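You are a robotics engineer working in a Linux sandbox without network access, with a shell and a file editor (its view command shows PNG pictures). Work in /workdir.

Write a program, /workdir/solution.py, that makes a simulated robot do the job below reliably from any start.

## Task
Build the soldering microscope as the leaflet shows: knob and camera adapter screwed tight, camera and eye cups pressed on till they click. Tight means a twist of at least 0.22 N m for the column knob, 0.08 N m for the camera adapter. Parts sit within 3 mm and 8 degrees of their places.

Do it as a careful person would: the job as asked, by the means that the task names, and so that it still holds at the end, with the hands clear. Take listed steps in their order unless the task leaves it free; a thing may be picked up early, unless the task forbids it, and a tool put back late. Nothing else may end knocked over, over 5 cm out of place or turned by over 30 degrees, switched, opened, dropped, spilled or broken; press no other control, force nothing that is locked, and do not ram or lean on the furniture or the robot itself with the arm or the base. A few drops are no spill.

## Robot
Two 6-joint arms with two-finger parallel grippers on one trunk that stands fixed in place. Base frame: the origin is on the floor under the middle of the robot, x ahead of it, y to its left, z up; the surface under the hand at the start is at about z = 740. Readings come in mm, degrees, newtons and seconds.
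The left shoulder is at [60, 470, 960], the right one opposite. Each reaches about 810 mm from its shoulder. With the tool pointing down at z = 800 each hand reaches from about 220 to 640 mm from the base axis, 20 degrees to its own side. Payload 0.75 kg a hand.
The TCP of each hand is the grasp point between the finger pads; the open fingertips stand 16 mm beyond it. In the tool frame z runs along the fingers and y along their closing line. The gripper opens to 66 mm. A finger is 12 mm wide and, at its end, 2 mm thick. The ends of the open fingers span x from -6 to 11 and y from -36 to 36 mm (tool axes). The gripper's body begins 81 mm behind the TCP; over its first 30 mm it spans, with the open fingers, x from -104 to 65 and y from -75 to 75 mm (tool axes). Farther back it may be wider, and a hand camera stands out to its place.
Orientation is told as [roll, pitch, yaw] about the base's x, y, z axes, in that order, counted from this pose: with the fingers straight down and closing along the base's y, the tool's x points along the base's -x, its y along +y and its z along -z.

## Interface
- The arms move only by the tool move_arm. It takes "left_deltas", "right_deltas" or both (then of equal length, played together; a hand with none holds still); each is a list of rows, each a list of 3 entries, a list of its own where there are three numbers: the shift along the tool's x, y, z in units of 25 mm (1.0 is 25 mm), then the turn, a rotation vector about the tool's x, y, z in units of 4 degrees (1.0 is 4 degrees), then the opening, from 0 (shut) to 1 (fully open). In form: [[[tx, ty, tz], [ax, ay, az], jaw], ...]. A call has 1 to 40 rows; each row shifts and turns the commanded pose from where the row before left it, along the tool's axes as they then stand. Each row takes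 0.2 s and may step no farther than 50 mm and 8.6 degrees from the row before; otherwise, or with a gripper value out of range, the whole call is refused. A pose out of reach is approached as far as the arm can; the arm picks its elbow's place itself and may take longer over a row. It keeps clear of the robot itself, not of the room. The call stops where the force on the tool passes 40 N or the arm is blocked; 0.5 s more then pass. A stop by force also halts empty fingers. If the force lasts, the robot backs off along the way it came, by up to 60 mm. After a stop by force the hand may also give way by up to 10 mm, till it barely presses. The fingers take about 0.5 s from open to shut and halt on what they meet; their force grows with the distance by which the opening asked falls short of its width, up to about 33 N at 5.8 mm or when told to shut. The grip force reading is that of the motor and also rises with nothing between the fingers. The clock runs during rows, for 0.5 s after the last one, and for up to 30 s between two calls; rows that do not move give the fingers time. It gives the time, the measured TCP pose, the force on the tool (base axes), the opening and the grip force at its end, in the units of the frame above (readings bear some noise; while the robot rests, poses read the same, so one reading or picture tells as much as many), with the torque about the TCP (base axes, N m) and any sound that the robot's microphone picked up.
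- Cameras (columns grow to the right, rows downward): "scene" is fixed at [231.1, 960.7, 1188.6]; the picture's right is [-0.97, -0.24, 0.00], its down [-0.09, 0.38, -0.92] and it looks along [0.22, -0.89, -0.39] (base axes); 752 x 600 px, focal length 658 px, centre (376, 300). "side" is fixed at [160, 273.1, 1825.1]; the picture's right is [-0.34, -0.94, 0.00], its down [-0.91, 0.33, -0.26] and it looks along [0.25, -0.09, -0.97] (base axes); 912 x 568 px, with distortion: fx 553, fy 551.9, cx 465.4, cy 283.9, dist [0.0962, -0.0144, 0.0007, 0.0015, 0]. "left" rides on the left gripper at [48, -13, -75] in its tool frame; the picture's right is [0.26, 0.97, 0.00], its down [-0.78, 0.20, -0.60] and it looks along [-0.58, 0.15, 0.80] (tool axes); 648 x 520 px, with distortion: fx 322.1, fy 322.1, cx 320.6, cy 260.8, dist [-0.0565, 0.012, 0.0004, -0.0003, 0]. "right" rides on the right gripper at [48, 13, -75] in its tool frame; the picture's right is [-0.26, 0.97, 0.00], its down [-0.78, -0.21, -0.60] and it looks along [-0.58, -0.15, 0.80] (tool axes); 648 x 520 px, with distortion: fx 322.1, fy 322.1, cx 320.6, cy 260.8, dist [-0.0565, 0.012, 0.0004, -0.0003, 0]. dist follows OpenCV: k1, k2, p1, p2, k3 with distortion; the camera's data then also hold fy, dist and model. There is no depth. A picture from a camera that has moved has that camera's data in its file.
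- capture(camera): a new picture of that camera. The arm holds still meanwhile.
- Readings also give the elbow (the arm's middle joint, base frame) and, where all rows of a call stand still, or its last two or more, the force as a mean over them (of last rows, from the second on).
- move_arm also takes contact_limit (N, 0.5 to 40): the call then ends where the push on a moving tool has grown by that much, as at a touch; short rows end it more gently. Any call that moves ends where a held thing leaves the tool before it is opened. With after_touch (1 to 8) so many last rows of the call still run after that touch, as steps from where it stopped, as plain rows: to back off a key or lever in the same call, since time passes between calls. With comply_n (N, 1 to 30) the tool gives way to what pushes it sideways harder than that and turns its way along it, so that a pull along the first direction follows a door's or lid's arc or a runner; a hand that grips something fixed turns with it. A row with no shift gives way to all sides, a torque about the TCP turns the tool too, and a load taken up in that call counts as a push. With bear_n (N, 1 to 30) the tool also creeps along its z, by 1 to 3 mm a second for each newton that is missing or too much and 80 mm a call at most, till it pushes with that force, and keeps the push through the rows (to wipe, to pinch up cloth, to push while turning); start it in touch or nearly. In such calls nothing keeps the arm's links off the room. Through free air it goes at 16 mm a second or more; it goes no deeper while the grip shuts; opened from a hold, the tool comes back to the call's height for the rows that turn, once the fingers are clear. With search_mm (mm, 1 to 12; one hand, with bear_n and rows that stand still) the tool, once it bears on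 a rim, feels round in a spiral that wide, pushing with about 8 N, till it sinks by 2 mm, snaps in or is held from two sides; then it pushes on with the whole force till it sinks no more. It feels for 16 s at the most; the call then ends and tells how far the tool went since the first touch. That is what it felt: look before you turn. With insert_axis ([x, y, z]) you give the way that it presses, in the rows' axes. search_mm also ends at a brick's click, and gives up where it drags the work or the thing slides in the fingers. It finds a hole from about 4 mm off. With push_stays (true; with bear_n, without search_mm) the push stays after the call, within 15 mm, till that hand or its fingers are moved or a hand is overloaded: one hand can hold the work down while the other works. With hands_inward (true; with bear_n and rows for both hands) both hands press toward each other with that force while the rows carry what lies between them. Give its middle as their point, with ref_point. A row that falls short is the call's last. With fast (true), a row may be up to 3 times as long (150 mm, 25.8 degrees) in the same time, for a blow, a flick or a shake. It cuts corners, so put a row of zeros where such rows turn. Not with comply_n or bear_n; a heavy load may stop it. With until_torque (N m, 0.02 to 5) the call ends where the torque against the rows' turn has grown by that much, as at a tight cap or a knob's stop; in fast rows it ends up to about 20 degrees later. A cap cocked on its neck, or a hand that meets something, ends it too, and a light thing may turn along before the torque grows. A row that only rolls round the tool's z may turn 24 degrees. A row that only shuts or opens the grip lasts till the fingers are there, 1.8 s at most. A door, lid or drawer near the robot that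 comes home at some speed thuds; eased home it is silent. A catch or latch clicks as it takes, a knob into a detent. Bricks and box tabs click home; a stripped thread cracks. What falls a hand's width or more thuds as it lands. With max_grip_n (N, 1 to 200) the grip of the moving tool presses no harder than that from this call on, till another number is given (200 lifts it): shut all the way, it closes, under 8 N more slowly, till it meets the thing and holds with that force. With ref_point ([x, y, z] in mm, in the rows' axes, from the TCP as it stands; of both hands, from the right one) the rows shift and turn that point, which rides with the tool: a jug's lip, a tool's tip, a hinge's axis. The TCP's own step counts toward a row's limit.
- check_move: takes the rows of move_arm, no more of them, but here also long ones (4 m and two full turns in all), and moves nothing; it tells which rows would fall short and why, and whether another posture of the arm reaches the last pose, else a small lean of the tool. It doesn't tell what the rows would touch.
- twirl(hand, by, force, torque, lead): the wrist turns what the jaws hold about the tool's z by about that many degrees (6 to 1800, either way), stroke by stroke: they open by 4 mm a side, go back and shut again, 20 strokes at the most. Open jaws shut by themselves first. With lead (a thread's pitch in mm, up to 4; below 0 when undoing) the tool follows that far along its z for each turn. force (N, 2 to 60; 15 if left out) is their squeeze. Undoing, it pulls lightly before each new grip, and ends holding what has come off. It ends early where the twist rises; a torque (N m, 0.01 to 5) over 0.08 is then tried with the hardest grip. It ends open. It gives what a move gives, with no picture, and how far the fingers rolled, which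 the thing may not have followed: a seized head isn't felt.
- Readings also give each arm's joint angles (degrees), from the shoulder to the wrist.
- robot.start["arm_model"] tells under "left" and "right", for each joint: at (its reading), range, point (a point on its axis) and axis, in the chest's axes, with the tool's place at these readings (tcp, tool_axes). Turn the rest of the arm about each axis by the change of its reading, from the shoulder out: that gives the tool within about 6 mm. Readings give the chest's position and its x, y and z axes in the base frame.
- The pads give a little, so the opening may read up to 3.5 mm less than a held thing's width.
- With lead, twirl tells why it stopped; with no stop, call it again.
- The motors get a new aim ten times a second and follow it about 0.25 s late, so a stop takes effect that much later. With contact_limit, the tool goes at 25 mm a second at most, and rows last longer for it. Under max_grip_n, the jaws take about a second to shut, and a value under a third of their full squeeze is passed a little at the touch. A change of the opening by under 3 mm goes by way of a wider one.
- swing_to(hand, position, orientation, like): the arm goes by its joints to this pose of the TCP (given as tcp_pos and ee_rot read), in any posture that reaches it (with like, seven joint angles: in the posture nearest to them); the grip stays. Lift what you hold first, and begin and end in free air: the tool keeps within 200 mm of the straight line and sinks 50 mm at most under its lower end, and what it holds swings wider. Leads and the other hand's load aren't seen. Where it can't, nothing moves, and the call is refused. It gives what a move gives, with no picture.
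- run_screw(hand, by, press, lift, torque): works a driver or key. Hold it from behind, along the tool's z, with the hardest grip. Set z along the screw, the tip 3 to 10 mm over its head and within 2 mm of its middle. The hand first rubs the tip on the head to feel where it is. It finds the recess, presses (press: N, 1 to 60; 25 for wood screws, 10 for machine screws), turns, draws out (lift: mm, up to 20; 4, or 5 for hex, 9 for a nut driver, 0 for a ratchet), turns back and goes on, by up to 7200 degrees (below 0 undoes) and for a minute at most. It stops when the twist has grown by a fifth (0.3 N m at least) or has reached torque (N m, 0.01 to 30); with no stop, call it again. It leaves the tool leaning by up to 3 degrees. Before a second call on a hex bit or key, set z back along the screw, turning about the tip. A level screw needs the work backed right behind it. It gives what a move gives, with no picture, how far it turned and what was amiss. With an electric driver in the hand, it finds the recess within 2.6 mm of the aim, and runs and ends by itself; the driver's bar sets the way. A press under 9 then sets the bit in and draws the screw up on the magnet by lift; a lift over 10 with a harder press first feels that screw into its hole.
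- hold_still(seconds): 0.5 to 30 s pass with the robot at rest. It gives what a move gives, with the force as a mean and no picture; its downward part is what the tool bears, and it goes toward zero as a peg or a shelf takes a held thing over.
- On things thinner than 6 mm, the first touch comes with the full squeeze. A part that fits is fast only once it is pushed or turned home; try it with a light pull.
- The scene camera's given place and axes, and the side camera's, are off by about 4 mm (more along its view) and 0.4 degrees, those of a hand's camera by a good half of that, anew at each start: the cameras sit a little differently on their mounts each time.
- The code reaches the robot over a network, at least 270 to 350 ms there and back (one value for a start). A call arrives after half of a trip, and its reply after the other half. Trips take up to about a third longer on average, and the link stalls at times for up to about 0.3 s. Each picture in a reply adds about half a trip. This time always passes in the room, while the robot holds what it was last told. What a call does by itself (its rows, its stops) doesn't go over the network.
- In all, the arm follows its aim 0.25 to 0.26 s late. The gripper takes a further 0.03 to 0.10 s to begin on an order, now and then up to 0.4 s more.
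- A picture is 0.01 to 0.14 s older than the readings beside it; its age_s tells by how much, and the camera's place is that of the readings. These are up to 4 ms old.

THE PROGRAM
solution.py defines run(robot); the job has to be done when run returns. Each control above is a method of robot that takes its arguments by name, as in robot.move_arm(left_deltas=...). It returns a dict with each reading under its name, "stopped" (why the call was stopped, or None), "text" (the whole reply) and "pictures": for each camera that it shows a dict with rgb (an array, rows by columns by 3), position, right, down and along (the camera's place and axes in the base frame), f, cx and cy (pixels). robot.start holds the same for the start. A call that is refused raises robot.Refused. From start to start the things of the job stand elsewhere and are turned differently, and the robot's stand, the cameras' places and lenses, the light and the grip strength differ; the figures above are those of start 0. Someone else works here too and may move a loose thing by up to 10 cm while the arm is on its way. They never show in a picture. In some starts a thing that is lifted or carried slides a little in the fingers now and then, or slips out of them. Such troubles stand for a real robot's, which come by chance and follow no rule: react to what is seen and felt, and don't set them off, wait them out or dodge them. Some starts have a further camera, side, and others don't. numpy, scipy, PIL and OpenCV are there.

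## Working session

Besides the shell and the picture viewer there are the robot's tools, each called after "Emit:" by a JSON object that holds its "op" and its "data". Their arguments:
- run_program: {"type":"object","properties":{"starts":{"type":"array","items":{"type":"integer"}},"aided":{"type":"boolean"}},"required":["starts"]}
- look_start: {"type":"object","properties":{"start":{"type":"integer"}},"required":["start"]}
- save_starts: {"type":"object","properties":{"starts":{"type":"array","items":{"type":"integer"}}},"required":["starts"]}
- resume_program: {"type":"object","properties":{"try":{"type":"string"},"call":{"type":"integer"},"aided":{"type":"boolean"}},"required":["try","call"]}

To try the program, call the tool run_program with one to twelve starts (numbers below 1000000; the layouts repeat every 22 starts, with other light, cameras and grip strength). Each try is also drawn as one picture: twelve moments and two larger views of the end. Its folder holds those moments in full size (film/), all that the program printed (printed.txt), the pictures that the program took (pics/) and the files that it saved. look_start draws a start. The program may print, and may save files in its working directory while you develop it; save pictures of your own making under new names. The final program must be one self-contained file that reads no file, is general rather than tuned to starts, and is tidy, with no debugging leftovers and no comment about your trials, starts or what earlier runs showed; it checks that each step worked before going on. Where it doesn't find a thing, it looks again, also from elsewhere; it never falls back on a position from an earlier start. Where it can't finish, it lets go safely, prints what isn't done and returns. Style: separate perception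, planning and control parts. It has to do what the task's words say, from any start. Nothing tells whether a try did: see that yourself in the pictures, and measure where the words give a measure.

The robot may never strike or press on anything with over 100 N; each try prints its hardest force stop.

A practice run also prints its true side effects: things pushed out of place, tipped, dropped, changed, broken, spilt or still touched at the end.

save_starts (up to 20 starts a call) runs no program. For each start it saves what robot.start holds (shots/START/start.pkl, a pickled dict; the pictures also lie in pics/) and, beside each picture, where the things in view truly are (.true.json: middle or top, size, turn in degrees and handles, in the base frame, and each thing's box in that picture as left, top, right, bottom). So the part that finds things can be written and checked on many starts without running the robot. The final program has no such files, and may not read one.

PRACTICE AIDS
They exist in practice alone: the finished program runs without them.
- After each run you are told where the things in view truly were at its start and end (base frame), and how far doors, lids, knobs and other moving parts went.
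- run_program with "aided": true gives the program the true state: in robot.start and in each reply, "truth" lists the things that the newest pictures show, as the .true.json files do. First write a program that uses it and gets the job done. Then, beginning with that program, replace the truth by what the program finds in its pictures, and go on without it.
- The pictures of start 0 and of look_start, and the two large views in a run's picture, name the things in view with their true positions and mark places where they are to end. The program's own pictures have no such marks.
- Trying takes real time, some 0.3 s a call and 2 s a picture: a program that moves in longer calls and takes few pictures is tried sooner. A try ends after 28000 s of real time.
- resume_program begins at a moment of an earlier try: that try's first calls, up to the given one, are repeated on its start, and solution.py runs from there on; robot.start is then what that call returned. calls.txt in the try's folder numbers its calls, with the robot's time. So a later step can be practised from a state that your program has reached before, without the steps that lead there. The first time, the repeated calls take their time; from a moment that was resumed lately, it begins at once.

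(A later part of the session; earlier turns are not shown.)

```bash
cd /workdir && cat src/g_control.py
```

```text
# ======================================================================================
# Control: moving soft arms with friction to where they should be
# ======================================================================================

STILL = ([0.0, 0.0, 0.0], [0.0, 0.0, 0.0])
PLAY = np.array([0.25, 0.6, 0.48, 0.2, 0.14, 0.36])
STIFFNESS = np.array([1.2, 3.0, 3.3, 0.5, 0.45, 0.17])


def eased(length):
    """Shares of a way of `length` full rows at which rows end, with a gentle start and stop."""
    steps = np.array([0.4, 0.8] + [1.0] * max(math.ceil(length - 2.4), 0) + [0.7, 0.35, 0.15])
    return np.cumsum(steps) / steps.sum()


class Arm:
    """One arm with its gripper and camera.

    A joint stays put while its command lies within its play of it, and trails the command by that much while
    it moves. `slack` is the command less the reading; each move is led by the play.
    """

    def __init__(self, robot, hand):
        self.robot, self.hand = robot, hand
        self.calibration = Calibration(hand)
        self.slack, self.jaw = np.zeros(6), 1.0
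        self.hold, self.partner = None, None
        self.read(robot.start)

    def settle_on(self, T):
        """Refines the coarse joint readings so that they give the finer reading of the tool's pose."""
        for _ in range(3):
            now, points, axes = chain(self.hand, self.q)
            change = np.c_[np.radians(np.cross(axes, now[:3, 3] - points)), 3 * axes]
            gap = twist_between(now, T) * [1, 1, 1, 3, 3, 3]
            self.q = self.q + np.linalg.solve(change @ change.T + 0.02 * np.eye(6), change @ gap)

    def read(self, reply):
        roll, pitch, yaw = reply[f"{self.hand}_ee_rot"]
        self.q = np.delete(np.array(reply[f"{self.hand}_joint angles"], float), 2)
        self.settle_on(pose(reply[f"{self.hand}_tcp_pos"], rot_z(yaw) @ rot_y(pitch) @ rot_x(roll) @ TOOL_DOWN))
        self.opening = float(reply[f"{self.hand}_opening"])
        self.force = np.array(reply[f"{self.hand}_wrist_force"], float)
        self.torque = np.array(reply[f"{self.hand}_wrist_torque"], float)
        self.stopped = reply.get("stopped")
        self.sound = " ".join(line for line in reply.get("text", "").lower().splitlines() if line.startswith("heard"))
        if self.hold is not None:
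            self.held.pose = self.tool @ self.hold.place

    @property
    def held(self):
        return self.hold and self.hold.thing

    @property
    def tool(self):
        return self.calibration.tool(self.q)

    @property
    def solid(self):
        return arm_solid(self.hand, self.q, self.tool, self.opening)

    def picture(self):
        """A new view from the hand's camera, whose pose is still the motors' reading."""
        return View(self.robot.capture(camera=self.hand)["pictures"][self.hand])

    def send(self, commands, rest=2, wait=0, **options):
        """Plays commanded joint postures as rows, with some rows at rest before and after."""
        rows, command = [STILL] * wait, self.q + self.slack
        before = forward(self.hand, command)
        for command in commands:
            after = forward(self.hand, command)
            step = inverse(before) @ after
            turn = vec_of(step[:3, :3]).round(4)
            count = max(1, math.ceil(norm(step[:3, 3]) / 48), math.ceil(norm(turn) / 8.3))
            rows += [((rot_vec(-turn * k / count) @ step[:3, 3] / (25 * count)).tolist(), (turn / (4 * count)).tolist())
                     for k in range(count)]
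            before = after
        rows = [[*row, self.jaw] for row in rows + [STILL] * rest]
        for first in range(0, len(rows), 40):
            reply, resting = self.robot.move_arm(**{f"{self.hand}_deltas": rows[first:first + 40]}, **options), self.partner.q
            self.read(reply)
            self.partner.read(reply)
            self.partner.slack = self.partner.slack + resting - self.partner.q
            if self.stopped:
                break
        self.slack = np.zeros(6) if self.stopped else command - self.q
        if self.held is not None and "left the tool" in (self.stopped or ""):
            raise Setback(f"the {self.held.kind.name} slipped from the fingers")

    def lead(self, postures):
        """For each posture in turn, the slack with which each joint gets there; a joint at rest is eased."""
        slacks, before, slack = [], self.q, self.slack
        for q in postures:
            moving = np.abs(q - before) > 0.004
            slack = np.where(moving, np.sign(q - before) * PLAY, np.clip(slack, -0.6 * PLAY, 0.6 * PLAY))
            slacks.append(slack)
            before = np.where(moving, q, before)
        return np.array(slacks)

    def follow(self, postures, **options):
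        """Moves through joint postures in free air."""
        start, slacks = self.q, self.lead(postures)
        self.send(np.array(postures) + slacks, **options)
        if not self.stopped:
            way = np.sign(slacks[-1]) * (np.abs(slacks[-1]) >= PLAY)
            arrived = (way != 0) & (((self.q - start) * way > 0.04) | (np.abs(postures[-1] - start) > 4))
            self.slack = np.where(arrived, way * PLAY, np.clip(self.slack, -PLAY, PLAY))

    def shift(self, offsets, **options):
        """Moves the command through some offsets from where it is, without turning it."""
        command = forward(self.hand, self.q + self.slack)
        commands = joints_for(self.hand, np.array([shifted(command, offset) for offset in offsets]))
        if np.isnan(commands).any():
            raise Setback(f"the {self.hand} arm cannot reach that far")
        self.send(commands, **options)

    def travel(self, postures, gaps):
        """Moves along a route, the slower the less room there is."""
        tools = forward(self.hand, postures)
        steps = np.array([twist_between(a, b) for a, b in zip(tools, tools[1:])])
        rows = np.max([np.linalg.norm(steps[:, :3], axis=1) / 36, np.linalg.norm(steps[:, 3:], axis=1) / 7,
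                       np.abs(np.diff(postures, axis=0)).max(1) / 8], 0)
        pace = np.clip(gaps[1:] / TRAVEL_GAP, 0.4, 1.0 if self.hold is None else 0.75)
        length = np.r_[0, np.cumsum(rows / pace + 1e-9)]
        places = eased(length[-1]) * length[-1]
        self.follow(np.array([np.interp(places, length, column) for column in postures.T]).T)

    def postures_along(self, poses):
        """Joint readings for true tool poses that lead on from where the tool is."""
        here = self.calibration.joints(self.tool)
        postures = [self.calibration.joints(T) for T in poses]
        if here is None or any(q is None for q in postures):
            raise Setback(f"the {self.hand} arm cannot reach that far")
        return np.array(postures) + (self.q - here if np.abs(self.q - here).max() < 1 else 0)

    def line(self, goal, step):
        """Tool poses on the straight way to a goal, at most `step` mm apart."""
        start = self.tool
        twist = twist_between(start, goal)
        length = max(norm(twist[:3]), 4 * norm(twist[3:])) / step
        shares = eased(length) if length > 2 else np.array([0.45, 0.85, 1.0])
        return [nudged(start, twist * share) for share in shares]

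    def glide(self, goal, step=14.0, **options):
        """Moves the tool straight to a pose through free air."""
        self.follow(self.postures_along(self.line(goal, step)), **options)

    def push(self, postures, force, **options):
        """Follows postures while in touch, with the joints wound up to exert a force at the TCP."""
        T, points, axes = chain(self.hand, self.q)
        windup = np.cross(axes, T[:3, 3] - points) @ force / 1000 / STIFFNESS
        shares = np.minimum(np.arange(1, len(postures) + 1) / min(len(postures), 3), 1)
        self.send(np.array(postures) + self.lead(postures) + np.outer(shares, windup), **options)

    def press(self, goal, force=(0, 0, 0), step=3.0, **options):
        """Moves the tool straight toward a pose while in touch."""
        self.push(self.postures_along(self.line(goal, step)), force, **options)

    def learn(self, goal, gain, free=None):
        """Corrects the slack by how far the arm has missed a goal, or only the line through it along `free`."""
        miss = twist_between(self.tool, goal)
        if free is not None:
            miss = np.r_[miss[:3] - free * (miss[:3] @ free), 0, 0, 0]
        here, there = self.postures_along([self.tool, nudged(self.tool, miss)])
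        self.slack = self.slack - gain * (there - here)

    def relax(self):
        """Lets the command come back to where the arm is, so that it presses on nothing."""
        if np.abs(self.slack / PLAY).max() > 0.3:
            self.send([self.q + self.slack * share for share in (0.5, 0.15, 0.0)])

    def set_jaw(self, opening, rest=3, **options):
        self.jaw = float(np.clip(opening / FULL_OPENING, 0, 1))
        self.send([], rest=rest, **options)


class RunUp:
    """A repeatable way to bring an arm to poses along an axis.

    Each joint comes from the same side every time, and from far enough to take up its play.
    """

    PROFILE = np.array([(1, 1), (1, 1), (0.85, 0.55), (0.68, 0.15), (0.5, 0), (0.32, 0), (0.16, 0), (0.05, 0), (0, 0)])

    def __init__(self, arm, goal, axis, rise=15.0):
        low, high = arm.postures_along([goal, shifted(goal, rise * axis)])
        T, points, axes = chain(arm.hand, low)
        self.arm, self.way = arm, high - low
        self.side = np.sign(self.way + 0.5 * PLAY * np.clip(np.cross(axes, T[:3, 3] - points) @ axis / 100, -1, 1))
        travel = np.maximum(self.side * self.way, 0)
        self.offsets = self.side * (self.PROFILE @ [travel, np.maximum(PLAY - travel, 0)] - PLAY)
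        self.offsets[0] += 2 * self.side * PLAY

    def to(self, goal, **options):
        arm = self.arm
        end = arm.postures_along([goal])[0]
        back = float(np.clip((end + self.way - arm.q) @ self.way / (self.way @ self.way), 0, 1))
        lift = [arm.q + self.side * PLAY * lead + self.way * back * share for lead, share in ((0.6, 0.25), (1, 0.65))]
        arm.send(np.r_[lift, end + self.offsets], **options)
```

```bash
cd /workdir && cat src/f_grasps.py src/h_scene.py
```

```text
# ======================================================================================
# Planning: where the parts belong, how to grip them, and which hand takes them there
# ======================================================================================


class Step:
    """One step of the leaflet: a kind of part and its seat, in the frame of the part that bears it or of the stand.

    The part meets its mate `travel` above the seat; the fingers may let go `drop` above it.
    """

    def __init__(self, kind, seat, travel, on=None, drop=0.0, torque=0.0, clicks=False):
        self.kind, self.seat, self.travel, self.on = kind, seat, travel, on
        self.drop, self.torque, self.clicks = drop, torque, clicks
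        self.mouth, self.thing = kind.mouth, None

    def bearer(self, world):
        return world.stand if self.on is None else self.on.thing

    def goal(self, world):
        return (world.stand.pose if self.on is None else self.on.frame(world)) @ self.seat

    def way_out(self, world, thing, spare):
        """The shift that takes a part off this mate, or else just up, with some room to spare."""
        seat = self.goal(world) @ pose(self.mouth)
        mouth = apply(inverse(seat), apply(thing.pose, self.mouth if thing.pose[2, 2] > 0 else 2 * thing.kind.middle))
        if norm(mouth[:2]) < 6 and -5 < mouth[2] < self.travel + 5:
            return seat[:3, 2] * (self.travel - mouth[2] + spare)
        return 2 * spare * UP

    def frame(self, world):
        """Pose of the seated part; a round one is given the turn of its seat."""
        goal, actual = self.goal(world), self.thing.pose
        if not self.kind.is_round:
            return actual
        return pose(actual[:3, 3], swing(goal[:3, 2], actual[:3, 2]) @ goal[:3, :3])


def leaflet_steps():
    def on_column(z):
        return pose((COLUMN_X, 0, z))

    sides = (-1, 1)
    light = Step(RING_LIGHT, pose((0, 0, 119.4)), 92.8)
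    holder = Step(FOCUS_ARM, pose((0, 0, 165.4)), 46.8)
    zoom = Step(ZOOM, pose((0, 0, -14.8)), 32.2, holder)
    head = Step(HEAD, pose((0, 0, 69.8)), 8.2, zoom)
    adapter = Step(ADAPTER, pose((8.3, 0, 31.6)), 5.2, head, torque=0.08)
    eyepieces = [Step(EYEPIECE, pose((-20.4, 33 * side, 31.6), rot_y(-30)) @ pose((0, 0, 7.1)), 22, head) for side in sides]
    return [Step(PLATE, pose((0, 0, 22.7)), 4.5, drop=2.5),
            *(Step(CLIP, pose((42, 34 * side, BASE_TOP)), 8) for side in sides),
            *(Step(LAMP, pose((0, 69 * side, BASE_TOP), rot_z(-90 * side)), 14) for side in sides),
            light, Step(LENS, pose((0, 0, 5.5)), 10, light), Step(SLEEVE, on_column(143.4), 68.8), holder,
            Step(WASHER, on_column(209.4), 2.8, drop=3.0), Step(KNOB, on_column(213.4), 5.3, torque=0.22),
            zoom, head, adapter, Step(CAMERA, pose((0, 0, 32.1)), 5.8, adapter, clicks=True), *eyepieces,
            *(Step(CUP, pose((0, 0, 43.8)), 5.4, eyepiece, clicks=True) for eyepiece in eyepieces)]


ALL_ROUND = range(0, 360, 15)
PAD = np.array([(x, 0, z) for x in np.arange(-8.5, 13) for z in np.arange(-3.5, 17)
                if -1.6 - 0.35 * (16.5 - z) < x < 8.4 + 0.2 * (17.5 - z)])
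FINGERTIP = FINGER_SKIN[FINGER_SKIN[:, 2] > -2]
FINGER_SHANK = FINGER_SKIN[FINGER_SKIN[:, 2] <= -2]


def patch(width, span, tips, frame=None, turns=(0,), cost=0.0, from_below=False, slack=14.0):
    """Grips across a surface that spans a range of heights along the z of a frame: (tool pose, width, opening, contact, cost).

    The fingers lean by any angle, reach down to one of the heights `tips`, and have the surface amid their pads.
    """
    frames = [pose() if frame is None else frame]
    frames += [frames[0] @ pose(UP * sum(span), rot_x(180))] * from_below
    grips = []
    for lean, roll, tip in itertools.product(range(0, 91, 10), (0, 180), tips):
        axes = rot_y(-lean) @ TOOL_DOWN @ rot_z(roll)
        lowest = min(axes[2] @ TIP_FRONT, axes[2] @ TIP_BACK)
        heights = PAD @ axes[2] - lowest + tip
        touching = PAD[(heights > span[0]) & (heights < span[1])]
        if len(touching) > 8:
            tool = pose((-touching.mean(0) @ axes[0], 0, tip - lowest), axes)
            grips += [(base @ pose(rotation=rot_z(turn)) @ tool, width, min(width + slack, FULL_OPENING), touching.mean(0),
                       cost + 6 / math.sqrt(len(touching)))
                      for base, turn in itertools.product(frames, turns)]
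    return grips


def patches(kind):
    hub, across = pose((COLUMN_X, 0, 0)), (90, 270)
    if kind is HEAD:
        grips = [patch(58, (9, 32), (11, 17), pose((-3.7, y, 0)), across, abs(y) / 40) for y in (-36, -18, 0, 18, 36)]
        return sum(grips + [patch(29.6, (6, 29), (10, 15), pose((-20.4, y, 31.6), rot_y(-30)), ALL_ROUND, 1.5) for y in (-33, 33)], [])
    if kind is RING_LIGHT:
        return patch(39.6, (0, 24), (13,), hub, ALL_ROUND) + sum((patch(27.4, (1, 11.7), (2.5,), pose((x, 0, 0)), (0, 180)) for x in (61, 70)), [])
    if kind is FOCUS_ARM:
        return patch(37.4, (8, 23), (14.5,), pose((63.2, 0, 21.6), rot_y(-47)), (0, 180), slack=8.0)
    if kind is LAMP:
        return (patch(25.6, (0, 15.5), (3,), None, ALL_ROUND, from_below=True)
                + patch(17.6, (16, 40), (18,), None, ALL_ROUND, 0.3, from_below=True))
    return patch(*{PLATE: (56, (0, 9), (2.5, 3.5), None, across),
                   CLIP: (15.8, (9.7, 15.5), (8,), None, ALL_ROUND),
                   LENS: (55.6, (10.3, 19), (8, 12)),
                   SLEEVE: (35.6, (0, 22), (3, 8)),
                   WASHER: (37.4, (0, 4), (0,)),
                   KNOB: (39.6, (10, 22), (7, 11, 14)),
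                   ZOOM: (57.8, (32.2, 69.6), (36, 45, 54)),
                   ADAPTER: (31.3, (0, 31.5), (7, 14, 20)),
                   CAMERA: (44, (8.5, 32), (8, 14, 19)),
                   EYEPIECE: (29.7, (22, 43.8), (21, 26, 30)),
                   CUP: (34, (0, 13), (1.5, 3))}[kind], from_below=kind.is_round and not kind.reversible)


def room_of(field, tools, opening):
    """How much of the wanted clearance the hand has in each of some poses: little at its tips, more behind."""
    body, room = np.r_[BODY_SKIN, WRIST_SKIN], np.full(len(tools), 1.0)
    stages = ((field.coarse, body[::9]), (field.fine, both_fingers(FINGERTIP, opening)),
              (field.coarse, both_fingers(FINGER_SHANK, opening)), (field.coarse, body))
    for measure, points in stages:
        alive = room > LEAST_ROOM
        room[alive] = np.minimum(room[alive], least(measure, tools[alive], points, np.minimum(5.2 - 0.16 * points[:, 2], 18)))
    return room


LEAST_ROOM, GRIP_TWIST = 0.25, 37.0


class Grips:
    """The ways to hold a kind of part: tool poses in its frame, with their widths and costs."""

    def __init__(self, kind):
        poses, widths, openings, contacts, costs = (np.array(column) for column in zip(*patches(kind)))
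        field = Field(kind.skin.min(0) - 24, kind.skin.max(0) + 24, 2.0).plus(kind.solid)
        middles = np.einsum("nij,nj->ni", poses[:, :3, :3], contacts) + poses[:, :3, 3]
        twists = kind.weight * np.abs((np.cross(kind.centre - middles, UP) * poses[:, :3, 1]).sum(1))
        keep = (least(field.coarse, poses, BODY_SKIN) > 8) & (twists < GRIP_TWIST)
        for width, opening in np.unique(np.c_[widths, openings], axis=0):
            for back, gap in ((0, width + 5), *((back, opening) for back in (0, 10, 20, 32, 45))):
                chosen = keep & (widths == width)
                keep[chosen] = least(field.fine, poses[chosen], both_fingers(FINGER_SKIN, gap) - back * UP) > (2.5 if gap > width + 8 else 0.5)
        self.poses, self.widths, self.openings, self.contacts = poses[keep], widths[keep], openings[keep], contacts[keep]
        self.costs = (costs + 2 * (twists / GRIP_TWIST) ** 2)[keep]

    def __len__(self):
        return len(self.poses)


grips_of = functools.cache(Grips)


def likenesses(kind, where):
    """The turns, in a part's own frame, after which it looks the same; a round one's first has its y level."""
    start = math.degrees(math.atan2(where[2, 1], where[2, 0])) if kind.is_round else 0.0
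    turns = [pose(rotation=rot_z(start + turn)) for turn in np.arange(0, 360, kind.period or 15)]
    flips = [pose(), pose(2 * kind.middle * UP, rot_x(180))][:1 + kind.reversible]
    return np.array([turn @ flip for flip in flips for turn in turns])


class Site:
    """A pose of a part, with the cost of each grip of each hand there, and the likeness with which it is least."""

    def __init__(self, kind, where, cost=0.0):
        self.pose, self.cost, self.likenesses = where, cost, likenesses(kind, where)
        self.costs, self.choice = None, None


class Move:
    """One carry: a hand takes a part, with the tool at `grip` in its frame, lifts it and brings it to the pose `goal`."""

    def __init__(self, hand, grips, index, likeness, lift, goal, is_final):
        self.hand, self.index, self.grip = hand, index, likeness @ grips.poses[index]
        self.lift, self.goal, self.is_final = lift, goal, is_final
        self.width, self.opening, self.contact = grips.widths[index], grips.openings[index], grips.contacts[index]


class Planner:
    """Finds the carries that take a part to its seat, if need be by way of free places on the bench."""

    REGRASP, GOOD_ENOUGH = 3.0, 3.5

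    def __init__(self, world, calibrations, thing):
        self.world, self.calibrations, self.thing, self.kind = world, calibrations, thing, thing.kind
        self.grips = grips_of(thing.kind)
        self.field = world.field([thing])

    def rate(self, site, rises, wanted=None, strokes=False):
        """Rates the grips at a site; the part also has to be in reach when shifted by each of `rises`."""
        grips, wanted = self.grips, np.ones(len(self.grips), bool) if wanted is None else wanted
        tools = (site.pose @ site.likenesses)[:, None] @ grips.poses[wanted]
        openings = np.broadcast_to(grips.openings[wanted], tools.shape[:2])
        costs = np.full((len(HANDS),) + tools.shape[:2], np.inf)
        above = tools[..., 2, 3] - 100 * tools[..., 2, 2] > TABLE_Z + 40
        for index, hand in enumerate(HANDS):
            joints = self.calibrations[hand].rough_joints
            postures = np.array([joints(tools[above] + pose(rise) - pose()) for rise in rises] + [joints(tools[above] @ pose(-40 * UP))])
            twisted = np.ptp(np.nan_to_num(postures), axis=0).max(-1) > 50
            costs[index, above] = awkwardness(postures).max(0) + np.where(twisted, np.inf, 0)
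        for opening in np.unique(grips.openings):
            chosen = np.isfinite(costs).any(0) & (openings == opening)
            room = room_of(self.field, tools[chosen], opening)
            costs[:, chosen] += np.where(room > LEAST_ROOM, 5 * (1 - room) ** 2, np.inf)
        if strokes:
            ahead = np.maximum.accumulate([np.roll(costs, k, 1) for k in range(8)])
            costs = np.min([ahead[k] + 14 / k - 2 for k in range(2, 8)], 0)
        site.costs, site.choice = np.full((len(HANDS), len(grips)), np.inf), np.zeros((len(HANDS), len(grips)), int)
        site.costs[:, wanted], site.choice[:, wanted] = costs.min(1) + grips.costs[wanted] / 2, costs.argmin(1)
        return site

    def free_spots(self):
        """Places on the mat or the bench, in the mat's frame, spread out and with the most room round them."""
        spots = corners(np.arange(BENCH_X[0] + 25, 130, 12), np.arange(-470, 471, 12), (0,))
        ring = np.array([rot_z(turn) @ (1, 0, 0) for turn in range(0, 360, 15)])
        around = spots[:, None] + ring * (0.6 * self.kind.radius + 8)
        spots[:, 2] = ground_height(*spots.T[:2])
        spots = spots[(ground_height(around[..., 0], around[..., 1]) == spots[:, 2:]).all(1) & (spots[:, 2] < BASE_TOP)]
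        others = [t.solid for t in self.world.things() if t not in (self.thing, self.world.mat)] + self.world.clutter
        room, chosen = Solid.union(others).distance(apply(self.world.mat.pose, spots + 8 * UP), 110.0), []
        while len(chosen) < 16 and room.max() > 0.5 * self.kind.radius + 14:
            chosen.append(spots[(np.minimum(room, self.kind.radius + 45) - 0.02 * np.abs(spots[:, 1])).argmax()])
            room[np.linalg.norm(spots - chosen[-1], axis=1) < 70] = 0
        return chosen

    def resting_places(self, rests):
        """Sites where the part can be set down clear of the mat's edge and of other things."""
        kind, mat, sites = self.kind, self.world.mat.pose, []
        for spot, rest in itertools.product(self.free_spots(), [rest for rest in rests if abs(rest[2, 2]) > 0.999]):
            upright = rest[2, 2] > 0
            for yaw in range(0, int(kind.period or 1), 30):
                axes = rot_z(yaw) @ rest
                skin = (kind.skin - kind.middle) @ axes.T
                place = spot - skin[:, 2].min() * UP
                if (ground_height(*(skin * 1.15 + place).T[:2]) == spot[2]).all():
                    gap = self.field.coarse(apply(mat, (skin + place) * [1, 1, 0] + (spot[2] + 16) * UP)).min()
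                    if gap > 10:
                        sites.append(Site(kind, mat @ pose(place - axes @ kind.middle, axes), self.REGRASP + 3 * (not upright)))
        return sites

    def plan(self, step):
        """The cost of the best way to the seat of a step and its first carry; None for that if there is no way."""
        seat, lifts = step.goal(self.world), (0 * UP, 50 * UP)
        lift = step.way_out(self.world, self.thing, 25.0)
        source = self.rate(Site(self.kind, self.thing.pose), (0 * UP, lift))
        for failed in self.thing.shunned:
            alike = (self.grips.poses[:, :3, :3] * self.grips.poses[failed.index, :3, :3]).sum((1, 2)) - 3
            source.costs[HANDS.index(failed.hand)] += 2.5 * np.exp(6 * alike)
        target = self.rate(Site(self.kind, seat @ pose(step.drop * UP)), (0 * UP, (step.travel + 25) * seat[:3, 2]), strokes=step.torque > 0)
        usable = np.isfinite(np.minimum(source.costs, target.costs)).any(0)
        options, onward = [(target, target.costs)], target.costs
        for rests, wanted, rounds, enough in ((self.kind.rests[:1], usable, 1, self.GOOD_ENOUGH), (self.kind.rests, None, 2, 12.0)):
            if (source.costs + onward).min() > enough:
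                stops = [self.rate(site, lifts, wanted) for site in self.resting_places(rests)]
                for _ in range(rounds):
                    options += [(site, site.costs + site.cost + (site.costs + onward).min()) for site in stops]
                    onward = np.min([costs for _, costs in options], 0)
        best = np.unravel_index((source.costs + onward).argmin(), onward.shape)
        cost, site = source.costs[best] + onward[best], min(options, key=lambda option: option[1][best])[0]
        if np.isinf(cost):
            return cost, None
        taken, left = source.likenesses[source.choice[best]], site.likenesses[site.choice[best]]
        goal = (seat if site is target else site.pose) @ left @ inverse(taken)
        return cost, Move(HANDS[best[0]], self.grips, best[1], taken, lift, goal, site is target)

    def put_away(self, hand, place, move):
        """A pose on the bench at which a hand can leave the part, which it holds at a place in its tool frame."""
        self.grips = copy.copy(self.grips)
        self.grips.poses, self.grips.openings, self.grips.costs = inverse(place)[None], np.array([move.opening]), np.zeros(1)
        sites, hand = [self.rate(site, (0 * UP, 50 * UP)) for site in self.resting_places(self.kind.rests)], HANDS.index(hand)
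        site = min(sites, key=lambda site: site.cost + site.costs[hand, 0], default=None)
        if site is None or np.isinf(site.costs[hand, 0]):
            raise Setback(f"there is no room to put the {self.kind.name} down")
        return site.pose @ site.likenesses[site.choice[hand, 0]]
# ======================================================================================
# Control: taking the arms round the room, and looking
# ======================================================================================


class Workshop:
    """The two arms and what they know of the table."""

    def __init__(self, robot):
        self.robot, self.world = robot, World()
        self.arms = {hand: Arm(robot, hand) for hand in HANDS}
        for hand, arm in self.arms.items():
            arm.partner = self.arms[OTHER[hand]]

    def space(self, arm):
        """The room as an arm meets it now."""
        load = None if arm.held is None else apply(arm.hold.place, arm.held.kind.skin)
        field = self.world.field([arm.held], [arm.partner.solid])
        return Space(arm.calibration, field, max(arm.opening, arm.jaw * FULL_OPENING), load)

    def try_to_go(self, arm, postures, space=None):
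        """Takes an arm to the first of some joint postures to which it has a free route; tells whether it had."""
        space = space or self.space(arm)
        routes = (space.route(arm.q, q) for q in itertools.islice((q for q in postures if q is not None), 4))
        route = next(filter(None, routes), None)
        if route is not None:
            arm.travel(*route)
            if arm.stopped:
                raise Setback(f"the {arm.hand} arm was stopped on its way: {arm.stopped}")
        return route is not None

    def go(self, arm, tools):
        """Takes the tool to the first of some poses that leaves it room, or else to the roomiest."""
        space = self.space(arm)
        postures = [q for q in map(arm.calibration.joints, tools) if q is not None]
        if not self.try_to_go(arm, sorted(postures, key=lambda q: -min(space.gap(q), 17.0)), space):
            raise Setback(f"the {arm.hand} arm finds no free way")

    def face(self, arm, point, distances, direction, near=None, unhidden=True):
        """Points a hand's camera at a point; tells whether that could be done."""
        space = self.space(arm)
        obstacles = Solid.union([self.world.obstacles([arm.held, arm.partner.held]), arm.partner.solid]) if unhidden else None
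        return self.try_to_go(arm, space.lookouts(point, distances, direction, arm.q if near is None else near, obstacles), space)

    def park(self, arm):
        """Takes an arm out of the way, if it has a free route."""
        return np.abs(arm.q - PARKED).max() < 6 or self.try_to_go(arm, [PARKED])

    def take_arm(self, hand):
        """The arm of that side, with the other one out of its way."""
        arm = self.arms[hand]
        if not (self.park(arm.partner) or (self.park(arm) and self.park(arm.partner))):
            raise Setback(f"the {arm.partner.hand} arm finds no way out")
        return arm

    def shot(self, arm):
        """A picture from a hand's camera, with what both arms hide in it."""
        view, other = arm.picture(), arm.partner
        camera = inverse(arm.tool @ arm.calibration.mount)
        view.blockers = finger_blockers(camera @ arm.tool, arm.opening) + finger_blockers(camera @ other.tool, other.opening)
        view.blockers += other.solid.subset(np.s_[2:]).placed(camera).bounding_planes()
        return arm, view, arm.q

    def look(self, arm, things=(), helper=None, earlier=(), shaken=False):
        """Takes pictures, and fits the hands' cameras, what the first holds, the assembly and the given things to them."""
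        seated = sorted(self.world.seated(), key=lambda t: t.solid.distance(arm.tool[None, :3, 3], 999)[0])
        shots = [self.shot(a) for a in (arm, helper) if a is not None]
        return self.interpret(shots, list(dict.fromkeys([*things, *seated[:4]])), earlier, shaken)

    def interpret(self, shots, things=(), earlier=(), shaken=False):
        """Fits cameras and things to new shots and earlier views, and learns from that where the arms truly are."""
        world, (holder, first, posture), marks = self.world, shots[0], [self.world.mat, self.world.stand, *things]
        world.steady(shaken)
        changes = [arm.calibration.place(view, q) for arm, view, q in shots]
        views, hold = [view for _, view, _ in shots] + list(earlier), holder.hold
        before = {mover: mover.pose for mover in [world.stand, *world.seated(), *things, *views]}

        def run_fit():
            for mover, where in before.items():
                mover.pose = where
            if hold is not None:
                hold.ready(first.pose @ inverse(holder.calibration.mount))
            return Fit(views, marks + [holder.held] * (hold is not None), world, holder.held).run()

        fit = run_fit()
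        if hold is not None:
            if hold.has_slipped(fit, holder.calibration.mount):
                fit = run_fit()
            hold.take_in(fit, holder.calibration.mount)
        placed = False
        for (arm, view, _), change in reversed(list(zip(shots, changes))):
            found, expected = fit.tally(marks, [view])
            placed = found > max(25, 0.5 * expected) or (placed and fit.support(holder.held, views[1:]) > 0.5)
            if placed:
                arm.calibration.learn(change, twist_between(before[view], view.pose), view.cov, fit.cov_of(view))
                view.cov = fit.cov_of(view)
            else:
                view.pose = before[view]
        for thing in [world.stand, *things]:
            if fit.support(thing) < 0.5:
                thing.move_to((thing.bearer.pose @ inverse(before[thing.bearer]) if thing.seated else pose()) @ before[thing])
        if hold is not None:
            holder.held.pose = holder.calibration.tool(posture) @ hold.place
        return fit

    def watch(self, holder, point):
        """Brings the other hand's camera to where it sees a point from aside of the holder's line of sight."""
        helper, across = holder.partner, unit(holder.tool[:3, 1] * [1, 1, 0])
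        natural = unit((point - shoulder(helper.hand)) * [1, 1, 0])
        direction = unit(across * np.sign(across @ natural) + natural) - 0.4 * UP
        return helper if self.face(helper, point, (150, 190, 250, 320), direction) else None

    def locate_stand(self):
        """Finds the mat with the stand on it; its pose then anchors everything else."""
        pictures = {name: picture for name, picture in self.robot.start["pictures"].items() if name not in HANDS}
        for _ in range(3):
            views = [View(picture) for picture in pictures.values()]
            where = find_mat(views)
            if where is not None:
                both = Thing(MAT_WITH_STAND, where, spread((8, 8, 0), (0, 0, 1.5)))
                Fit(views, [both], self.world).run()
                self.world.mat.pose = self.world.stand.pose = both.pose
                return
            pictures = {name: self.robot.capture(camera=name)["pictures"][name] for name in pictures}
        raise Setback("the mat is not in sight")

    def sweep(self, arm, spots, turn=0.0):
        """Shots from above of some points of the bench, each from its distance and from a side of its own."""
        shots = []
        for index, (point, distance) in enumerate(spots):
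            direction = unit(point - shoulder(arm.hand)) * [0.5, 0.5, 0] + rot_z(140 * index + turn) @ [0.25, 0, -1]
            if self.face(arm, point, (distance, distance + 70), direction, unhidden=False):
                shots.append(self.shot(arm))
        return shots

    def survey(self, turn=0.0):
        """Looks over the whole table with both hands; returns the views."""
        views = []
        for hand in HANDS:
            arm, side = self.take_arm(hand), SIDE[hand]
            spots = [((0, 40 * side), 360), ((-50, 0), 330)]
            for row, y in enumerate((80, 200, 320, 450)):
                spots += [((x, y * side), 265 + x / 8) for x in (-140, 20, 180)[::1 - 2 * (row % 2)]]
            shots = self.sweep(arm, [(apply(self.world.mat.pose, (*spot, 15)), distance) for spot, distance in spots], turn)
            if not arm.calibration.is_mounted:
                arm.calibration.mount = fit_mount(hand, [(view, arm.opening) for _, view, _ in shots[::3]])
                arm.calibration.is_mounted = True
                for _, view, _ in shots:
                    view.blockers = finger_blockers(inverse(arm.calibration.mount), arm.opening)
            views += [self.interpret([shot]).views[0] for shot in shots]
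        return views

    def take_stock(self):
        """Finds all that is on the table, with the arms kept well above it meanwhile."""
        world = self.world
        self.locate_stand()
        behind = apply(world.stand.pose, (COLUMN_X + 90, 0, 0))[0]
        world.clutter = [Solid.of(box((190, 1300), (-1200, 1200), (TABLE_Z, TABLE_Z + 85), WOOD)
                                  + box((behind, 1300), (-1200, 1200), (TABLE_Z, TABLE_Z + 280), WOOD))]
        world.map_fixtures()
        views = self.survey()
        world.clutter = []
        finder = Finder(views, world)
        finder.find_leaflet()
        finder.find_cloths()
        finder.find(world.parts)
        world.map_fixtures()

    def search(self, point=None, turn=0.0):
        """Looks for the parts that have gone astray, round a point or else all over the table."""
        world = self.world
        for arm in self.arms.values():
            arm.jaw = 1.0
        if point is None:
            views = self.survey(turn)
        else:
            arm = self.take_arm(min(HANDS, key=lambda hand: norm(point - shoulder(hand))))
            spots = [(np.r_[point[:2], TABLE_Z + 20] + rot_z(turn + angle) @ (55, 0, 0), 270) for angle in (0, 90, 180, 270)]
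            views = [self.interpret([shot]).views[0] for shot in self.sweep(arm, spots, turn)]
        if views:
            for thing in [t for t in world.parts if t.pose is not None and not t.seated]:
                world.loosen(thing)
                nearest = sorted(views, key=lambda view: norm(view.eye - thing.middle))[:4]
                where, fit = thing.pose, Fit(nearest, [thing], world).run(rough=False)
                if fit.support(thing) < 0.6:
                    thing.pose = None if fit.misses(thing) else where
            Finder(views, world).find([t for t in world.parts if t.pose is None])
```

```bash
cd /workdir && cat src/e_paths.py; sed -n 318,365p src/a_geometry.py; sed -n 1,22p src/b_models.py; cat dev/c.py dev/ed.py dev/v.py dev/rec.py dev/state.py; cat solution.py
```

```text
# ======================================================================================
# Planning: reach, clearance, routes and places to look from
# ======================================================================================

SAFE_LOW = np.array([-170.0, -60.0, 32.0, -165.0, 12.0, -165.0])
SAFE_HIGH = np.array([170.0, 67.0, 150.0, 165.0, 120.0, 165.0])
PARKED = np.array([-22.0, -8.0, 84.0, 0.0, 92.0, 0.0])
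TRAVEL_GAP = 24.0
JOINT_REACH = np.array([9.0, 9.0, 7.0, 2.5, 3.5, 2.0])


class Setback(Exception):
    """A step went wrong in a way that another attempt may mend."""


def aimed(hand, point, lean, swing_=0.0, roll=0.0):
    """Tool axes that lean away from the shoulder by `lean`, swung about the vertical and rolled."""
    away = point - shoulder(hand)
    return rot_z(math.degrees(math.atan2(away[1], away[0])) + swing_) @ rot_y(-lean) @ TOOL_DOWN @ rot_z(roll)


def awkwardness(q):
    """Cost of postures near the arm's limits or near a stretched elbow or wrist; infinite beyond them."""
    room = np.minimum(q - SAFE_LOW, SAFE_HIGH - q)
    cost = (np.maximum(1 - room / [20, 6, 25, 70, 22, 60], 0) ** 2) @ [1, 1, 2, 1, 2, 1]
    return np.where((room > 0).all(-1), cost, np.inf)


def least(measure, poses, points, margins=1.0):
    """For each pose, the least distance that `measure` gives for some points carried by it, in shares of margins."""
    count = max(1, 30000 // len(points))
    return np.concatenate([np.zeros(0)] + [(measure(carried(poses[first:first + count], points)) / margins).min(1)
                                           for first in range(0, len(poses), count)])


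def between(start, end):
    """Postures some millimetres apart on the joints' straight way, both ends included."""
    return np.linspace(start, end, 3 + int(norm((end - start) * JOINT_REACH) / 7))


class Space:
    """The room as one arm meets it, with its fingers at some opening and perhaps a load (points, tool frame)."""

    MARKS = np.array([(0, 0, 16.0), (0, 75, -100), (0, -75, -100), (-100, 0, -110)])

    def __init__(self, calibration, field, opening=FULL_OPENING, load=None):
        self.calibration, self.hand, self.field = calibration, calibration.hand, field
        self.skin = np.concatenate([both_fingers(FINGER_SKIN[::2], opening), BODY_SKIN, WRIST_SKIN] + ([] if load is None else [load]))

    def reach(self, T):
        """Joint readings for a tool pose, or None where the arm cannot take it with room to spare."""
        q = self.calibration.joints(T)
        return q if q is not None and (q > SAFE_LOW).all() and (q < SAFE_HIGH).all() else None

    def gaps(self, postures):
        """Least distance of the arm, the hand and its load from the obstacles in each posture, and where the hand is."""
        tools, links = self.calibration.bodies(np.asarray(postures))
        gaps = np.minimum(least(self.field.coarse, tools, self.skin), self.field.coarse(links).min(1))
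        return gaps, carried(tools, self.MARKS)

    def gap(self, q):
        return self.gaps([q])[0][0]

    def exits(self, q):
        """Postures that withdraw the hand from where it is, without turning it."""
        T = self.calibration.tool(q)
        inward = unit((shoulder(self.hand) - T[:3, 3]) * [1, 1, 0])
        ways = [UP, -T[:3, 2], UP - T[:3, 2]] + [rot_z(turn) @ inward + rise * UP for turn in (0, 80, -80) for rise in (0.15, 1)]
        postures = self.calibration.rough_joints(np.array([T] + [shifted(T, far * unit(way)) for way in ways for far in (35, 80, 150, 250)]))
        return q + (postures[1:] - postures[0])[np.abs(postures[1:] - postures[0]).max(1) < 75]

    def route(self, start, goal):
        """Close postures from start to goal that keep the best clearance to be had, and their gaps; None if there are none."""
        ends = np.array([start, goal])
        raised = [(a[0], lift, bend, *b[3:]) for a, b, lift, bend in itertools.product(ends, ends, (-15, 8, 28), (65, 95))]
        vias = np.concatenate([self.exits(start), self.exits(goal), raised])
        nodes = np.r_[ends, vias[(vias > JOINT_LOW + 2).all(1) & (vias < JOINT_HIGH - 2).all(1) & (vias[:, 4] > 8) & (vias[:, 2] > 25)]]
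        own, marks = self.gaps(ends)

        @functools.cache
        def along(a, b):
            gaps, places = self.gaps(between(nodes[a], nodes[b]))
            return gaps, np.linalg.norm(places[:, None] - marks, axis=-1).mean(-1)

        for wanted, slope in ((TRAVEL_GAP, 0.16), (15.0, 0.06), (9.0, 0.0)):
            def is_free(a, b):
                gaps, away = along(min(a, b), max(a, b))
                return (gaps >= np.minimum((own - 3 + slope * away).min(1), wanted)).all()

            lengths = np.linalg.norm((nodes[:, None] - nodes) * JOINT_REACH, axis=-1) + 60
            for _ in range(250):
                before, path = dijkstra(lengths, indices=0, return_predecessors=True)[1], [1]
                while path[0] > 0:
                    path.insert(0, before[path[0]])
                if path[0] < 0:
                    break
                legs = list(zip(path, path[1:]))
                blocked = [leg for leg in legs if not is_free(*leg)]
                if not blocked:
                    postures = np.concatenate([between(nodes[a], nodes[b]) for a, b in legs])
                    return postures, self.gaps(postures)[0]
                lengths[tuple(np.transpose(blocked))] = 0
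                lengths[:, [node for node in path[1:-1] if not is_free(node, node)]] = 0
        return None

    def lookouts(self, point, distances, direction, near, obstacles=None):
        """Free postures, not far from `near`, whose camera sees a point clear of the fingers along some direction.

        If obstacles are given, none of them may hide the point but from close to it.
        """
        mount = self.calibration.mount
        sight = mount[:3, :3] @ unit([0, -0.36, 1])
        axes = np.array([aimed(self.hand, point, *angles)
                         for angles in itertools.product(range(-10, 101, 10), (-60, -40, -20, 0, 20, 40, 60), range(-180, 180, 30))])
        tools = np.tile(np.eye(4), (len(distances), len(axes), 1, 1))
        tools[..., :3, :3], tools[..., :3, 3] = axes, [point - axes @ (sight * distance + mount[:3, 3]) for distance in distances]
        postures = self.calibration.rough_joints(tools)
        askew = np.degrees(np.arccos(np.clip(axes @ sight @ unit(direction), -1, 1)))
        costs = askew / 12 + np.nan_to_num(np.abs(postures - near).sum(-1)) / 130 + awkwardness(postures)
        costs += np.subtract(distances, distances[0])[:, None] / 50
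        best = np.argsort(costs, axis=None)[:min(600, np.isfinite(costs).sum())]
        for T in tools.reshape(-1, 4, 4)[best[self.gaps(postures.reshape(-1, 6)[best])[0] > TRAVEL_GAP]] if len(best) else ():
            eye = apply(T, mount[:3, 3])
            sights = unit(point + corners((-8, 8), (-8, 8), (0, 12)) - eye)
            if obstacles is None or (obstacles.cast(eye, sights)[0] > norm(point - eye) - 45).mean() > 0.7:
                yield self.reach(T)
SIDE = {"left": 1.0, "right": -1.0}
OTHER = {"left": "right", "right": "left"}
TOOL_DOWN = np.diag([-1.0, 1.0, -1.0])
UPPER_ARM, FOREARM, WRIST_TO_TCP = np.array([60.0, 0.0, 300.0]), 300.0, 199.7
JOINT_LOW = np.array([-175.0, -104.0, 2.0, -175.0, -105.0, -175.0])
JOINT_HIGH = np.array([175.0, 70.0, 178.0, 175.0, 126.0, 175.0])


def shoulder(hand):
    return np.array([60.0, 470.0 * SIDE[hand], 960.0])


def chain(hand, q):
    """Tool pose, a point on each joint's axis and each axis, for one set of joint angles or many."""
    about_z, about_y = turns_about(-SIDE[hand] * UP, q[..., [0, 3, 5]]), turns_about((0, 1, 0), q[..., [1, 2, 4]])
    base = about_z[..., 0, :, :]
    upper = base @ about_y[..., 0, :, :]
    fore = upper @ about_y[..., 1, :, :]
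    rolled = fore @ about_z[..., 1, :, :]
    T = np.tile(np.eye(4), q.shape[:-1] + (1, 1))
    T[..., :3, :3] = rolled @ about_y[..., 2, :, :] @ about_z[..., 2, :, :]
    elbow = shoulder(hand) + upper @ UPPER_ARM
    root, wrist = shoulder(hand) + 0 * elbow, elbow + fore[..., 2] * FOREARM
    T[..., :3, 3] = wrist + T[..., :3, 2] * WRIST_TO_TCP
    axes = np.stack([base[..., 2], base[..., 1], base[..., 1], fore[..., 2], rolled[..., 1], T[..., :3, 2]], -2)
    axes[..., [0, 3, 5], :] *= -SIDE[hand]
    return T, np.stack([root, root, elbow, wrist, wrist, wrist], -2), axes


def forward(hand, q):
    return chain(hand, q)[0]


def joints_for(hand, T):
    """Joint angles, elbow up and wrist bent forward, for one tool pose or many; NaN beyond the arm's length."""
    s, upper = -SIDE[hand], math.hypot(UPPER_ARM[0], UPPER_ARM[2])
    x, y, z = np.moveaxis(T[..., :3, 3] - T[..., :3, 2] * WRIST_TO_TCP - shoulder(hand), -1, 0)
    r = np.hypot(x, y)
    d = np.hypot(r, z)
    d = np.where((d > 120) & (d < upper + FOREARM), d, np.nan)
    azimuth, lean = np.arctan2(y, x), np.arctan2(r, z)
    lift = lean - np.arccos((upper ** 2 + d * d - FOREARM ** 2) / (2 * upper * d)) - math.atan2(UPPER_ARM[0], UPPER_ARM[2])
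    pitch = lean + np.arccos((FOREARM ** 2 + d * d - upper ** 2) / (2 * FOREARM * d))
    ca, sa, cp, sp = (f(angle)[..., None] for angle in (azimuth, pitch) for f in (np.cos, np.sin))
    outward, across = ca * T[..., 0, :3] + sa * T[..., 1, :3], ca * T[..., 1, :3] - sa * T[..., 0, :3]
    under, along = cp * outward - sp * T[..., 2, :3], sp * outward + cp * T[..., 2, :3]
    return np.degrees(np.stack([s * azimuth, lift, pitch - lift, s * np.arctan2(across[..., 2], under[..., 2]),
                                np.arccos(np.clip(along[..., 2], -1, 1)), s * np.arctan2(along[..., 1], -along[..., 0])], -1))
# ======================================================================================
# Models: the kit, the robot's hand and the known world (mm; a part's z is its axis)
# ======================================================================================

MIRROR = (math.nan,) * 3
BLACK, WHITE, GREEN, WOOD = (62, 62, 68), (228, 228, 228), (79, 150, 127), (175, 169, 156)
BLUE, YELLOW, RED, BRASS = (50, 125, 215), (205, 160, 40), (200, 75, 65), (170, 140, 50)
BROWN, GLASS, NAVY, GREY = (100, 75, 50), (45, 47, 55), (55, 70, 130), (95, 95, 95)
TABLE_Z, MAT_X, MAT_Y, MAT_TOP = 740.0, (-163.0, 157.0), 400.0, 9.0
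BENCH_X, BENCH_Y, BASE_X, BASE_Y = (-208.0, 590.0), 595.0, (-87.5, 131.3), 84.3
BASE_TOP, COLUMN_X, WASHER_PROPS = 27.2, 98.0, 7.0


def disc(r, z, colour, x=0.0):
    return tube(r, z, z + 0.05, colour, at=(x, 0, 0))


def drum(r, z0, z1, colour, bevels, **place):
    """A cylinder whose lower and upper rim are bevelled."""
    pieces = tube(r, z0 + bevels[0], z1 - bevels[1], colour, **place)
    for bevel, span in zip(bevels, ((z0, z0 + bevels[0] + 1), (z1 - bevels[1] - 1, z1))):
        pieces += tube(r - bevel, *span, colour, **place) if bevel else []
import os; os.environ['OMP_NUM_THREADS']='1'; os.environ['OPENBLAS_NUM_THREADS']='1'
import sys; sys.path.insert(0,'/workdir/dev')
import load as L; L.load(); globals().update({k:v for k,v in L._ns.items() if not k.startswith('_')})
from rec import *
from mont import mont
cv2.setNumThreads(1)
np.set_printoptions(precision=2,suppress=True,linewidth=200)
def TT(r,h):
    a,b,c=r[h+'_ee_rot']; return pose(r[h+'_tcp_pos'],rot_z(c)@rot_y(b)@rot_x(a)@TOOL_DOWN)
def fmt(a,w=6,p=2): return ''.join(f'{x:{w}.{p}f}' for x in a)
import json
def truth(s):
    seen={}
    for f in sorted(glob.glob(f'/workdir/shots/{s%22}/pics/*.true.json')):
        for t in json.load(open(f))['things']: seen[(t['name'],tuple(t['centre']))]=t
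    return list(seen.values())
def kind_of(n): return [k for k in KIT if k.name in n and not(k is CAMERA)][0]
import state
def vs_truth(th):
    r=Rec.current; tr=r and r.truth
    tr=tr and (tr['things'] if isinstance(tr,dict) else tr)
    c=[np.array(t['centre']) for t in tr or [] if th is not None and th.pose is not None and th.kind.name in t['name'] and th.kind is not CAMERA]
    return 'T(%s)'%fmt(min((th.middle-x for x in c),key=norm),3,0) if c else ''
def note(*a):
    out=[]; th=None
    for x in a:
        if isinstance(x,Thing): th=x
        elif isinstance(x,Fit): out.append(vs_truth(th)+'['+' | '.join(('%d/%d '%tuple(x.tally([th],[v])) if th else '')+'bg %d/%d'%tuple(x.tally([t for t in x.things if t is not th],[v])) for v in x.views)+']')
        elif isinstance(x,np.ndarray): out.append('('+' '.join(f'{v:.1f}' for v in x.ravel())+')')
        elif isinstance(x,float): out.append(f'{x:.1f}')
        else: out.append(str(x))
    r=Rec.current
    open('notes.txt','a').write((f'{r.base+len(r.log)-1} ' if r else '')+' '.join(out)+'\n')
def checkpoint(ws,name,extra=None):
    ws.extra=extra; state.save(ws,name)
L._ns.update(note=note,checkpoint=checkpoint)
def overlay(w,view,things,name):
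    im=view.image[...,::-1].copy()
    for t in things:
        if t.pose is not None and view.inside(view.project(apply(t.pose,t.kind.skin))).any():
            e=Edges(view,t.solid,w.solids([t]),6,300)
            for u in e.uv: cv2.circle(im,(int(u[0]*4),int(u[1]*4)),3,(0,255,255) if t.kind in(MAT,STAND) else (255,0,255),-1,cv2.LINE_AA,shift=2)
    os.makedirs('ov',exist_ok=True); cv2.imwrite(f'ov/{name}.jpg',im)
def with_overlays():
    old=Workshop.interpret
    def new(self,shots,*a,**k):
        fit=old(self,shots,*a,**k)
        if len(fit.things)>2:
            for k,v in enumerate(fit.views[:len(shots)]): overlay(self.world,v,fit.things,self.robot.base+len(self.robot.log)-len(shots)+k)
        return fit
    Workshop.interpret=new
def resume(robot,run,name):
    base=dict(l.split() for l in open(f'/workdir/runs/{run}/states.txt'))[name]; open('base.txt','w').write(base+' '+run)
    return state.restore(f'/workdir/runs/{run}/state_{name}.pk',Rec(robot,int(base)))
def sub(f,a,b,n=1):
    f='/workdir/'+f; s=open(f).read(); assert a in s,(f,a); open(f,'w').write(s.replace(a,b,n))
def cut(f,a,b,new=''):
    f='/workdir/'+f; s=open(f).read(); i=s.index(a); j=s.index(b,i+1) if b else len(s); open(f,'w').write(s[:i]+new+s[j:]); return s[i:j]
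from c import *
# v.py run call call ... : montage of the pictures taken at these calls (overlay if there is one)
d='/workdir/runs/'+sys.argv[1]; Lg=None; ims=[]; opts=[a for a in sys.argv[2:] if a[0]=='-']
for a in [a for a in sys.argv[2:] if a[0]!='-']:
    f=f'{d}/ov/{a}.jpg'
    if os.path.exists(f) and '-r' not in opts: im=cv2.imread(f)
    else:
        if Lg is None: Lg=readlog(d); base=int(open(d+'/base.txt').read().split()[0]) if os.path.exists(d+'/base.txt') else 0
        im=list(unpack(Lg[int(a)-base][2])['pictures'].values())[0]['rgb'][...,::-1].copy()
    if '-z' in opts: im=cv2.resize(im[90:400,130:510],None,fx=1.7,fy=1.7,interpolation=cv2.INTER_CUBIC)
    if '-g' in opts: im=(255*(im/255.)**.6).astype(np.uint8)
    cv2.putText(im,a,(8,28),0,.9,(0,0,255),2); ims.append(im)
n=len(ims); cols=1 if n==1 else 2 if n in(2,4) else 3 if n<10 else 4
mont(ims,'/workdir/view/a.png',cols,1 if n<5 else .7 if n<10 else .55)
# dev-only: records calls, replays them offline
import pickle,time,glob,json,cv2,numpy as np,os
class Rec:
    current=None
    def __init__(s,robot,base=0): Rec.current=s; s.base=base; s._r=robot; s.start=robot.start; s.Refused=robot.Refused; s.log=[('start',{},s._strip(robot.start),0)]; s.t=0; s.truth=None; s.t0=time.time()
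    def _strip(s,r):
        o={k:v for k,v in r.items() if k!='pictures'}
        o['pictures']={c:{**p,'rgb':cv2.imencode('.png',np.asarray(p['rgb']),[cv2.IMWRITE_PNG_COMPRESSION,1])[1]} for c,p in (r.get('pictures') or {}).items()}
        with open('log.pk','ab') as f: pickle.dump((getattr(s,'_last',('start',{})),o),f)
        return None
    def __getattr__(s,n):
        f=getattr(s._r,n)
        def g(**k):
            t=time.time(); r=f(**k); s.t+=time.time()-t; s.truth=r.get('truth') if n=='capture' else s.truth; s._last=(n,k); s.log.append((n,time.time()-t,s._strip(r))); return r
        return g
def readlog(d,pics=True):
    out=[]
    with open(d+'/log.pk','rb') as f:
        while True:
            try: (n,k),r=pickle.load(f)
            except EOFError: return out
            out.append((n,k,r))
def unpack(r): return {**r,'pictures':{c:{**p,'rgb':cv2.imdecode(p['rgb'],1)} for c,p in r['pictures'].items()}}
class End(BaseException): pass
class Replay:
    class Refused(Exception): pass
    def __init__(s,d,i=0): s.L=readlog(d); s.start=unpack(s.L[0][2]); s.i=i
    def __getattr__(s,n):
        def g(**k):
            j=s.i+1
            if n=='capture':
                while j<len(s.L) and s.L[j][0]!='capture': j+=1
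            elif j<len(s.L) and s.L[j][0]=='capture': return unpack([l for l in s.L[:j] if l[0]!='capture'][-1][2])
            if j>=len(s.L): raise End()
            s.i=j; return unpack(s.L[j][2])
        return g
# dev-only: checkpoints of the Workshop for resume_program
import pickle,load as L
import sys,types
def kinds(): return {v.name:v for v in L._ns.values() if isinstance(v,L._ns['Kind'])}
class P(pickle.Pickler):
    def persistent_id(s,o):
        if isinstance(o,L._ns['Kind']): return o.name
        if type(o).__name__ in('Rec','Replay'): return 'robot'
        if type(o).__name__=='Field': return 'field'
def save(ws,name):
    robot=ws.shop.robot; n=getattr(robot,'base',0)+len(robot.log)-1
    with open(f'state_{name}.pk','wb') as f: P(f).dump(ws)
    open('states.txt','a').write(f'{name} {n}\n')
    import time; open('times.txt','a').write(f'{name} {n} wall {time.time()-robot.t0:.0f} calls {robot.t:.0f} cpu {time.process_time():.0f}\n')
def restore(path,robot):
    K=kinds()
    class U(pickle.Unpickler):
        def persistent_load(s,i): return robot if i=='robot' else None if i=='field' else K[i]
    w=U(open(path,'rb')).load()
    for t in [w.world.mat,w.world.stand,w.world.leaflet]+w.world.parts:
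        if 'bearer' not in t.__dict__: t.bearer,t.riders=None,[]
    w.world.map_fixtures()
    for s,n in zip(w.steps,L._ns['leaflet_steps']()): s.__dict__.update({k:v for k,v in n.__dict__.items() if k not in('on','thing')})
    return w
import sys; sys.path.insert(0,'/workdir/dev')
from c import *
with_overlays()
def run(robot):
    b=resume(robot,'024_start0','10hover')
    m,helper,run_up=b.extra; arm=b.arms[b.move.hand]; knob=arm.held; arm.slack=arm.slack-run_up.bias; S0=b.world.stand.pose
    def tr():
        t=Rec.current.truth
        return [(x['centre'],x.get('yaw')) for x in t if 'knob' in x['name']]
    for k in range(4):
        run_up.to(m.tool(4)); m.n('hop'); miss=m.offset; arm.learn(m.tool(4),.6)
        if norm(miss[:2])<.6: break
    m.n('look',knob,b.look(arm,helper),tr())
    run_up.to(m.tool(-1.5)); m.n('touch')
    def arc(h,a,z,step=4): return arm.postures_along([m.tool(h,turn=rot_z(a+(z-a)*s)) for s in eased(abs(z-a)/step)])
    arm.push(arc(-1,0,-50),-2*m.axis); m.n('turn',arm.torque*100)
    m.n('look',knob,b.look(arm,helper,True),tr(),twist_between(S0,b.world.stand.pose))
    turned=50; at=-50
    def back(h):
        arm.jaw=54/66; arm.follow(arc(h,at,10,7),wait=1); miss=m.offset-[0,0,h]
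        if norm(miss)>2.5: m.n('far'); arm.glide(m.tool(h,turn=rot_z(10)))
        arm.jaw=0
    for s in range(36):
        h=-1.25*turned/360; back(h)
        arm.push(arc(h,10,-50,6),0*m.axis,wait=1,until_torque=.12); at=yaw_of(m.state); turned+=10-at; m.n('turn',turned,arm.opening,arm.torque*100)
        if s%4==3 or arm.stopped: Rec.current.capture(camera=helper.hand); note(tr())
        if arm.stopped: break
    checkpoint(b,'snug',b.extra)
    back(h); arm.set_jaw(0,3); note(arm.torque*100)
    for a in range(8,-52,-3):
        arm.push(arc(h,a+3,a,2)[1:],0*m.axis); m.n('tight',a,arm.torque*100)
        if a%2: Rec.current.capture(camera=helper.hand); note(tr())
    m.n('look',knob,b.look(arm,helper,True),tr(),twist_between(S0,b.world.stand.pose))
```

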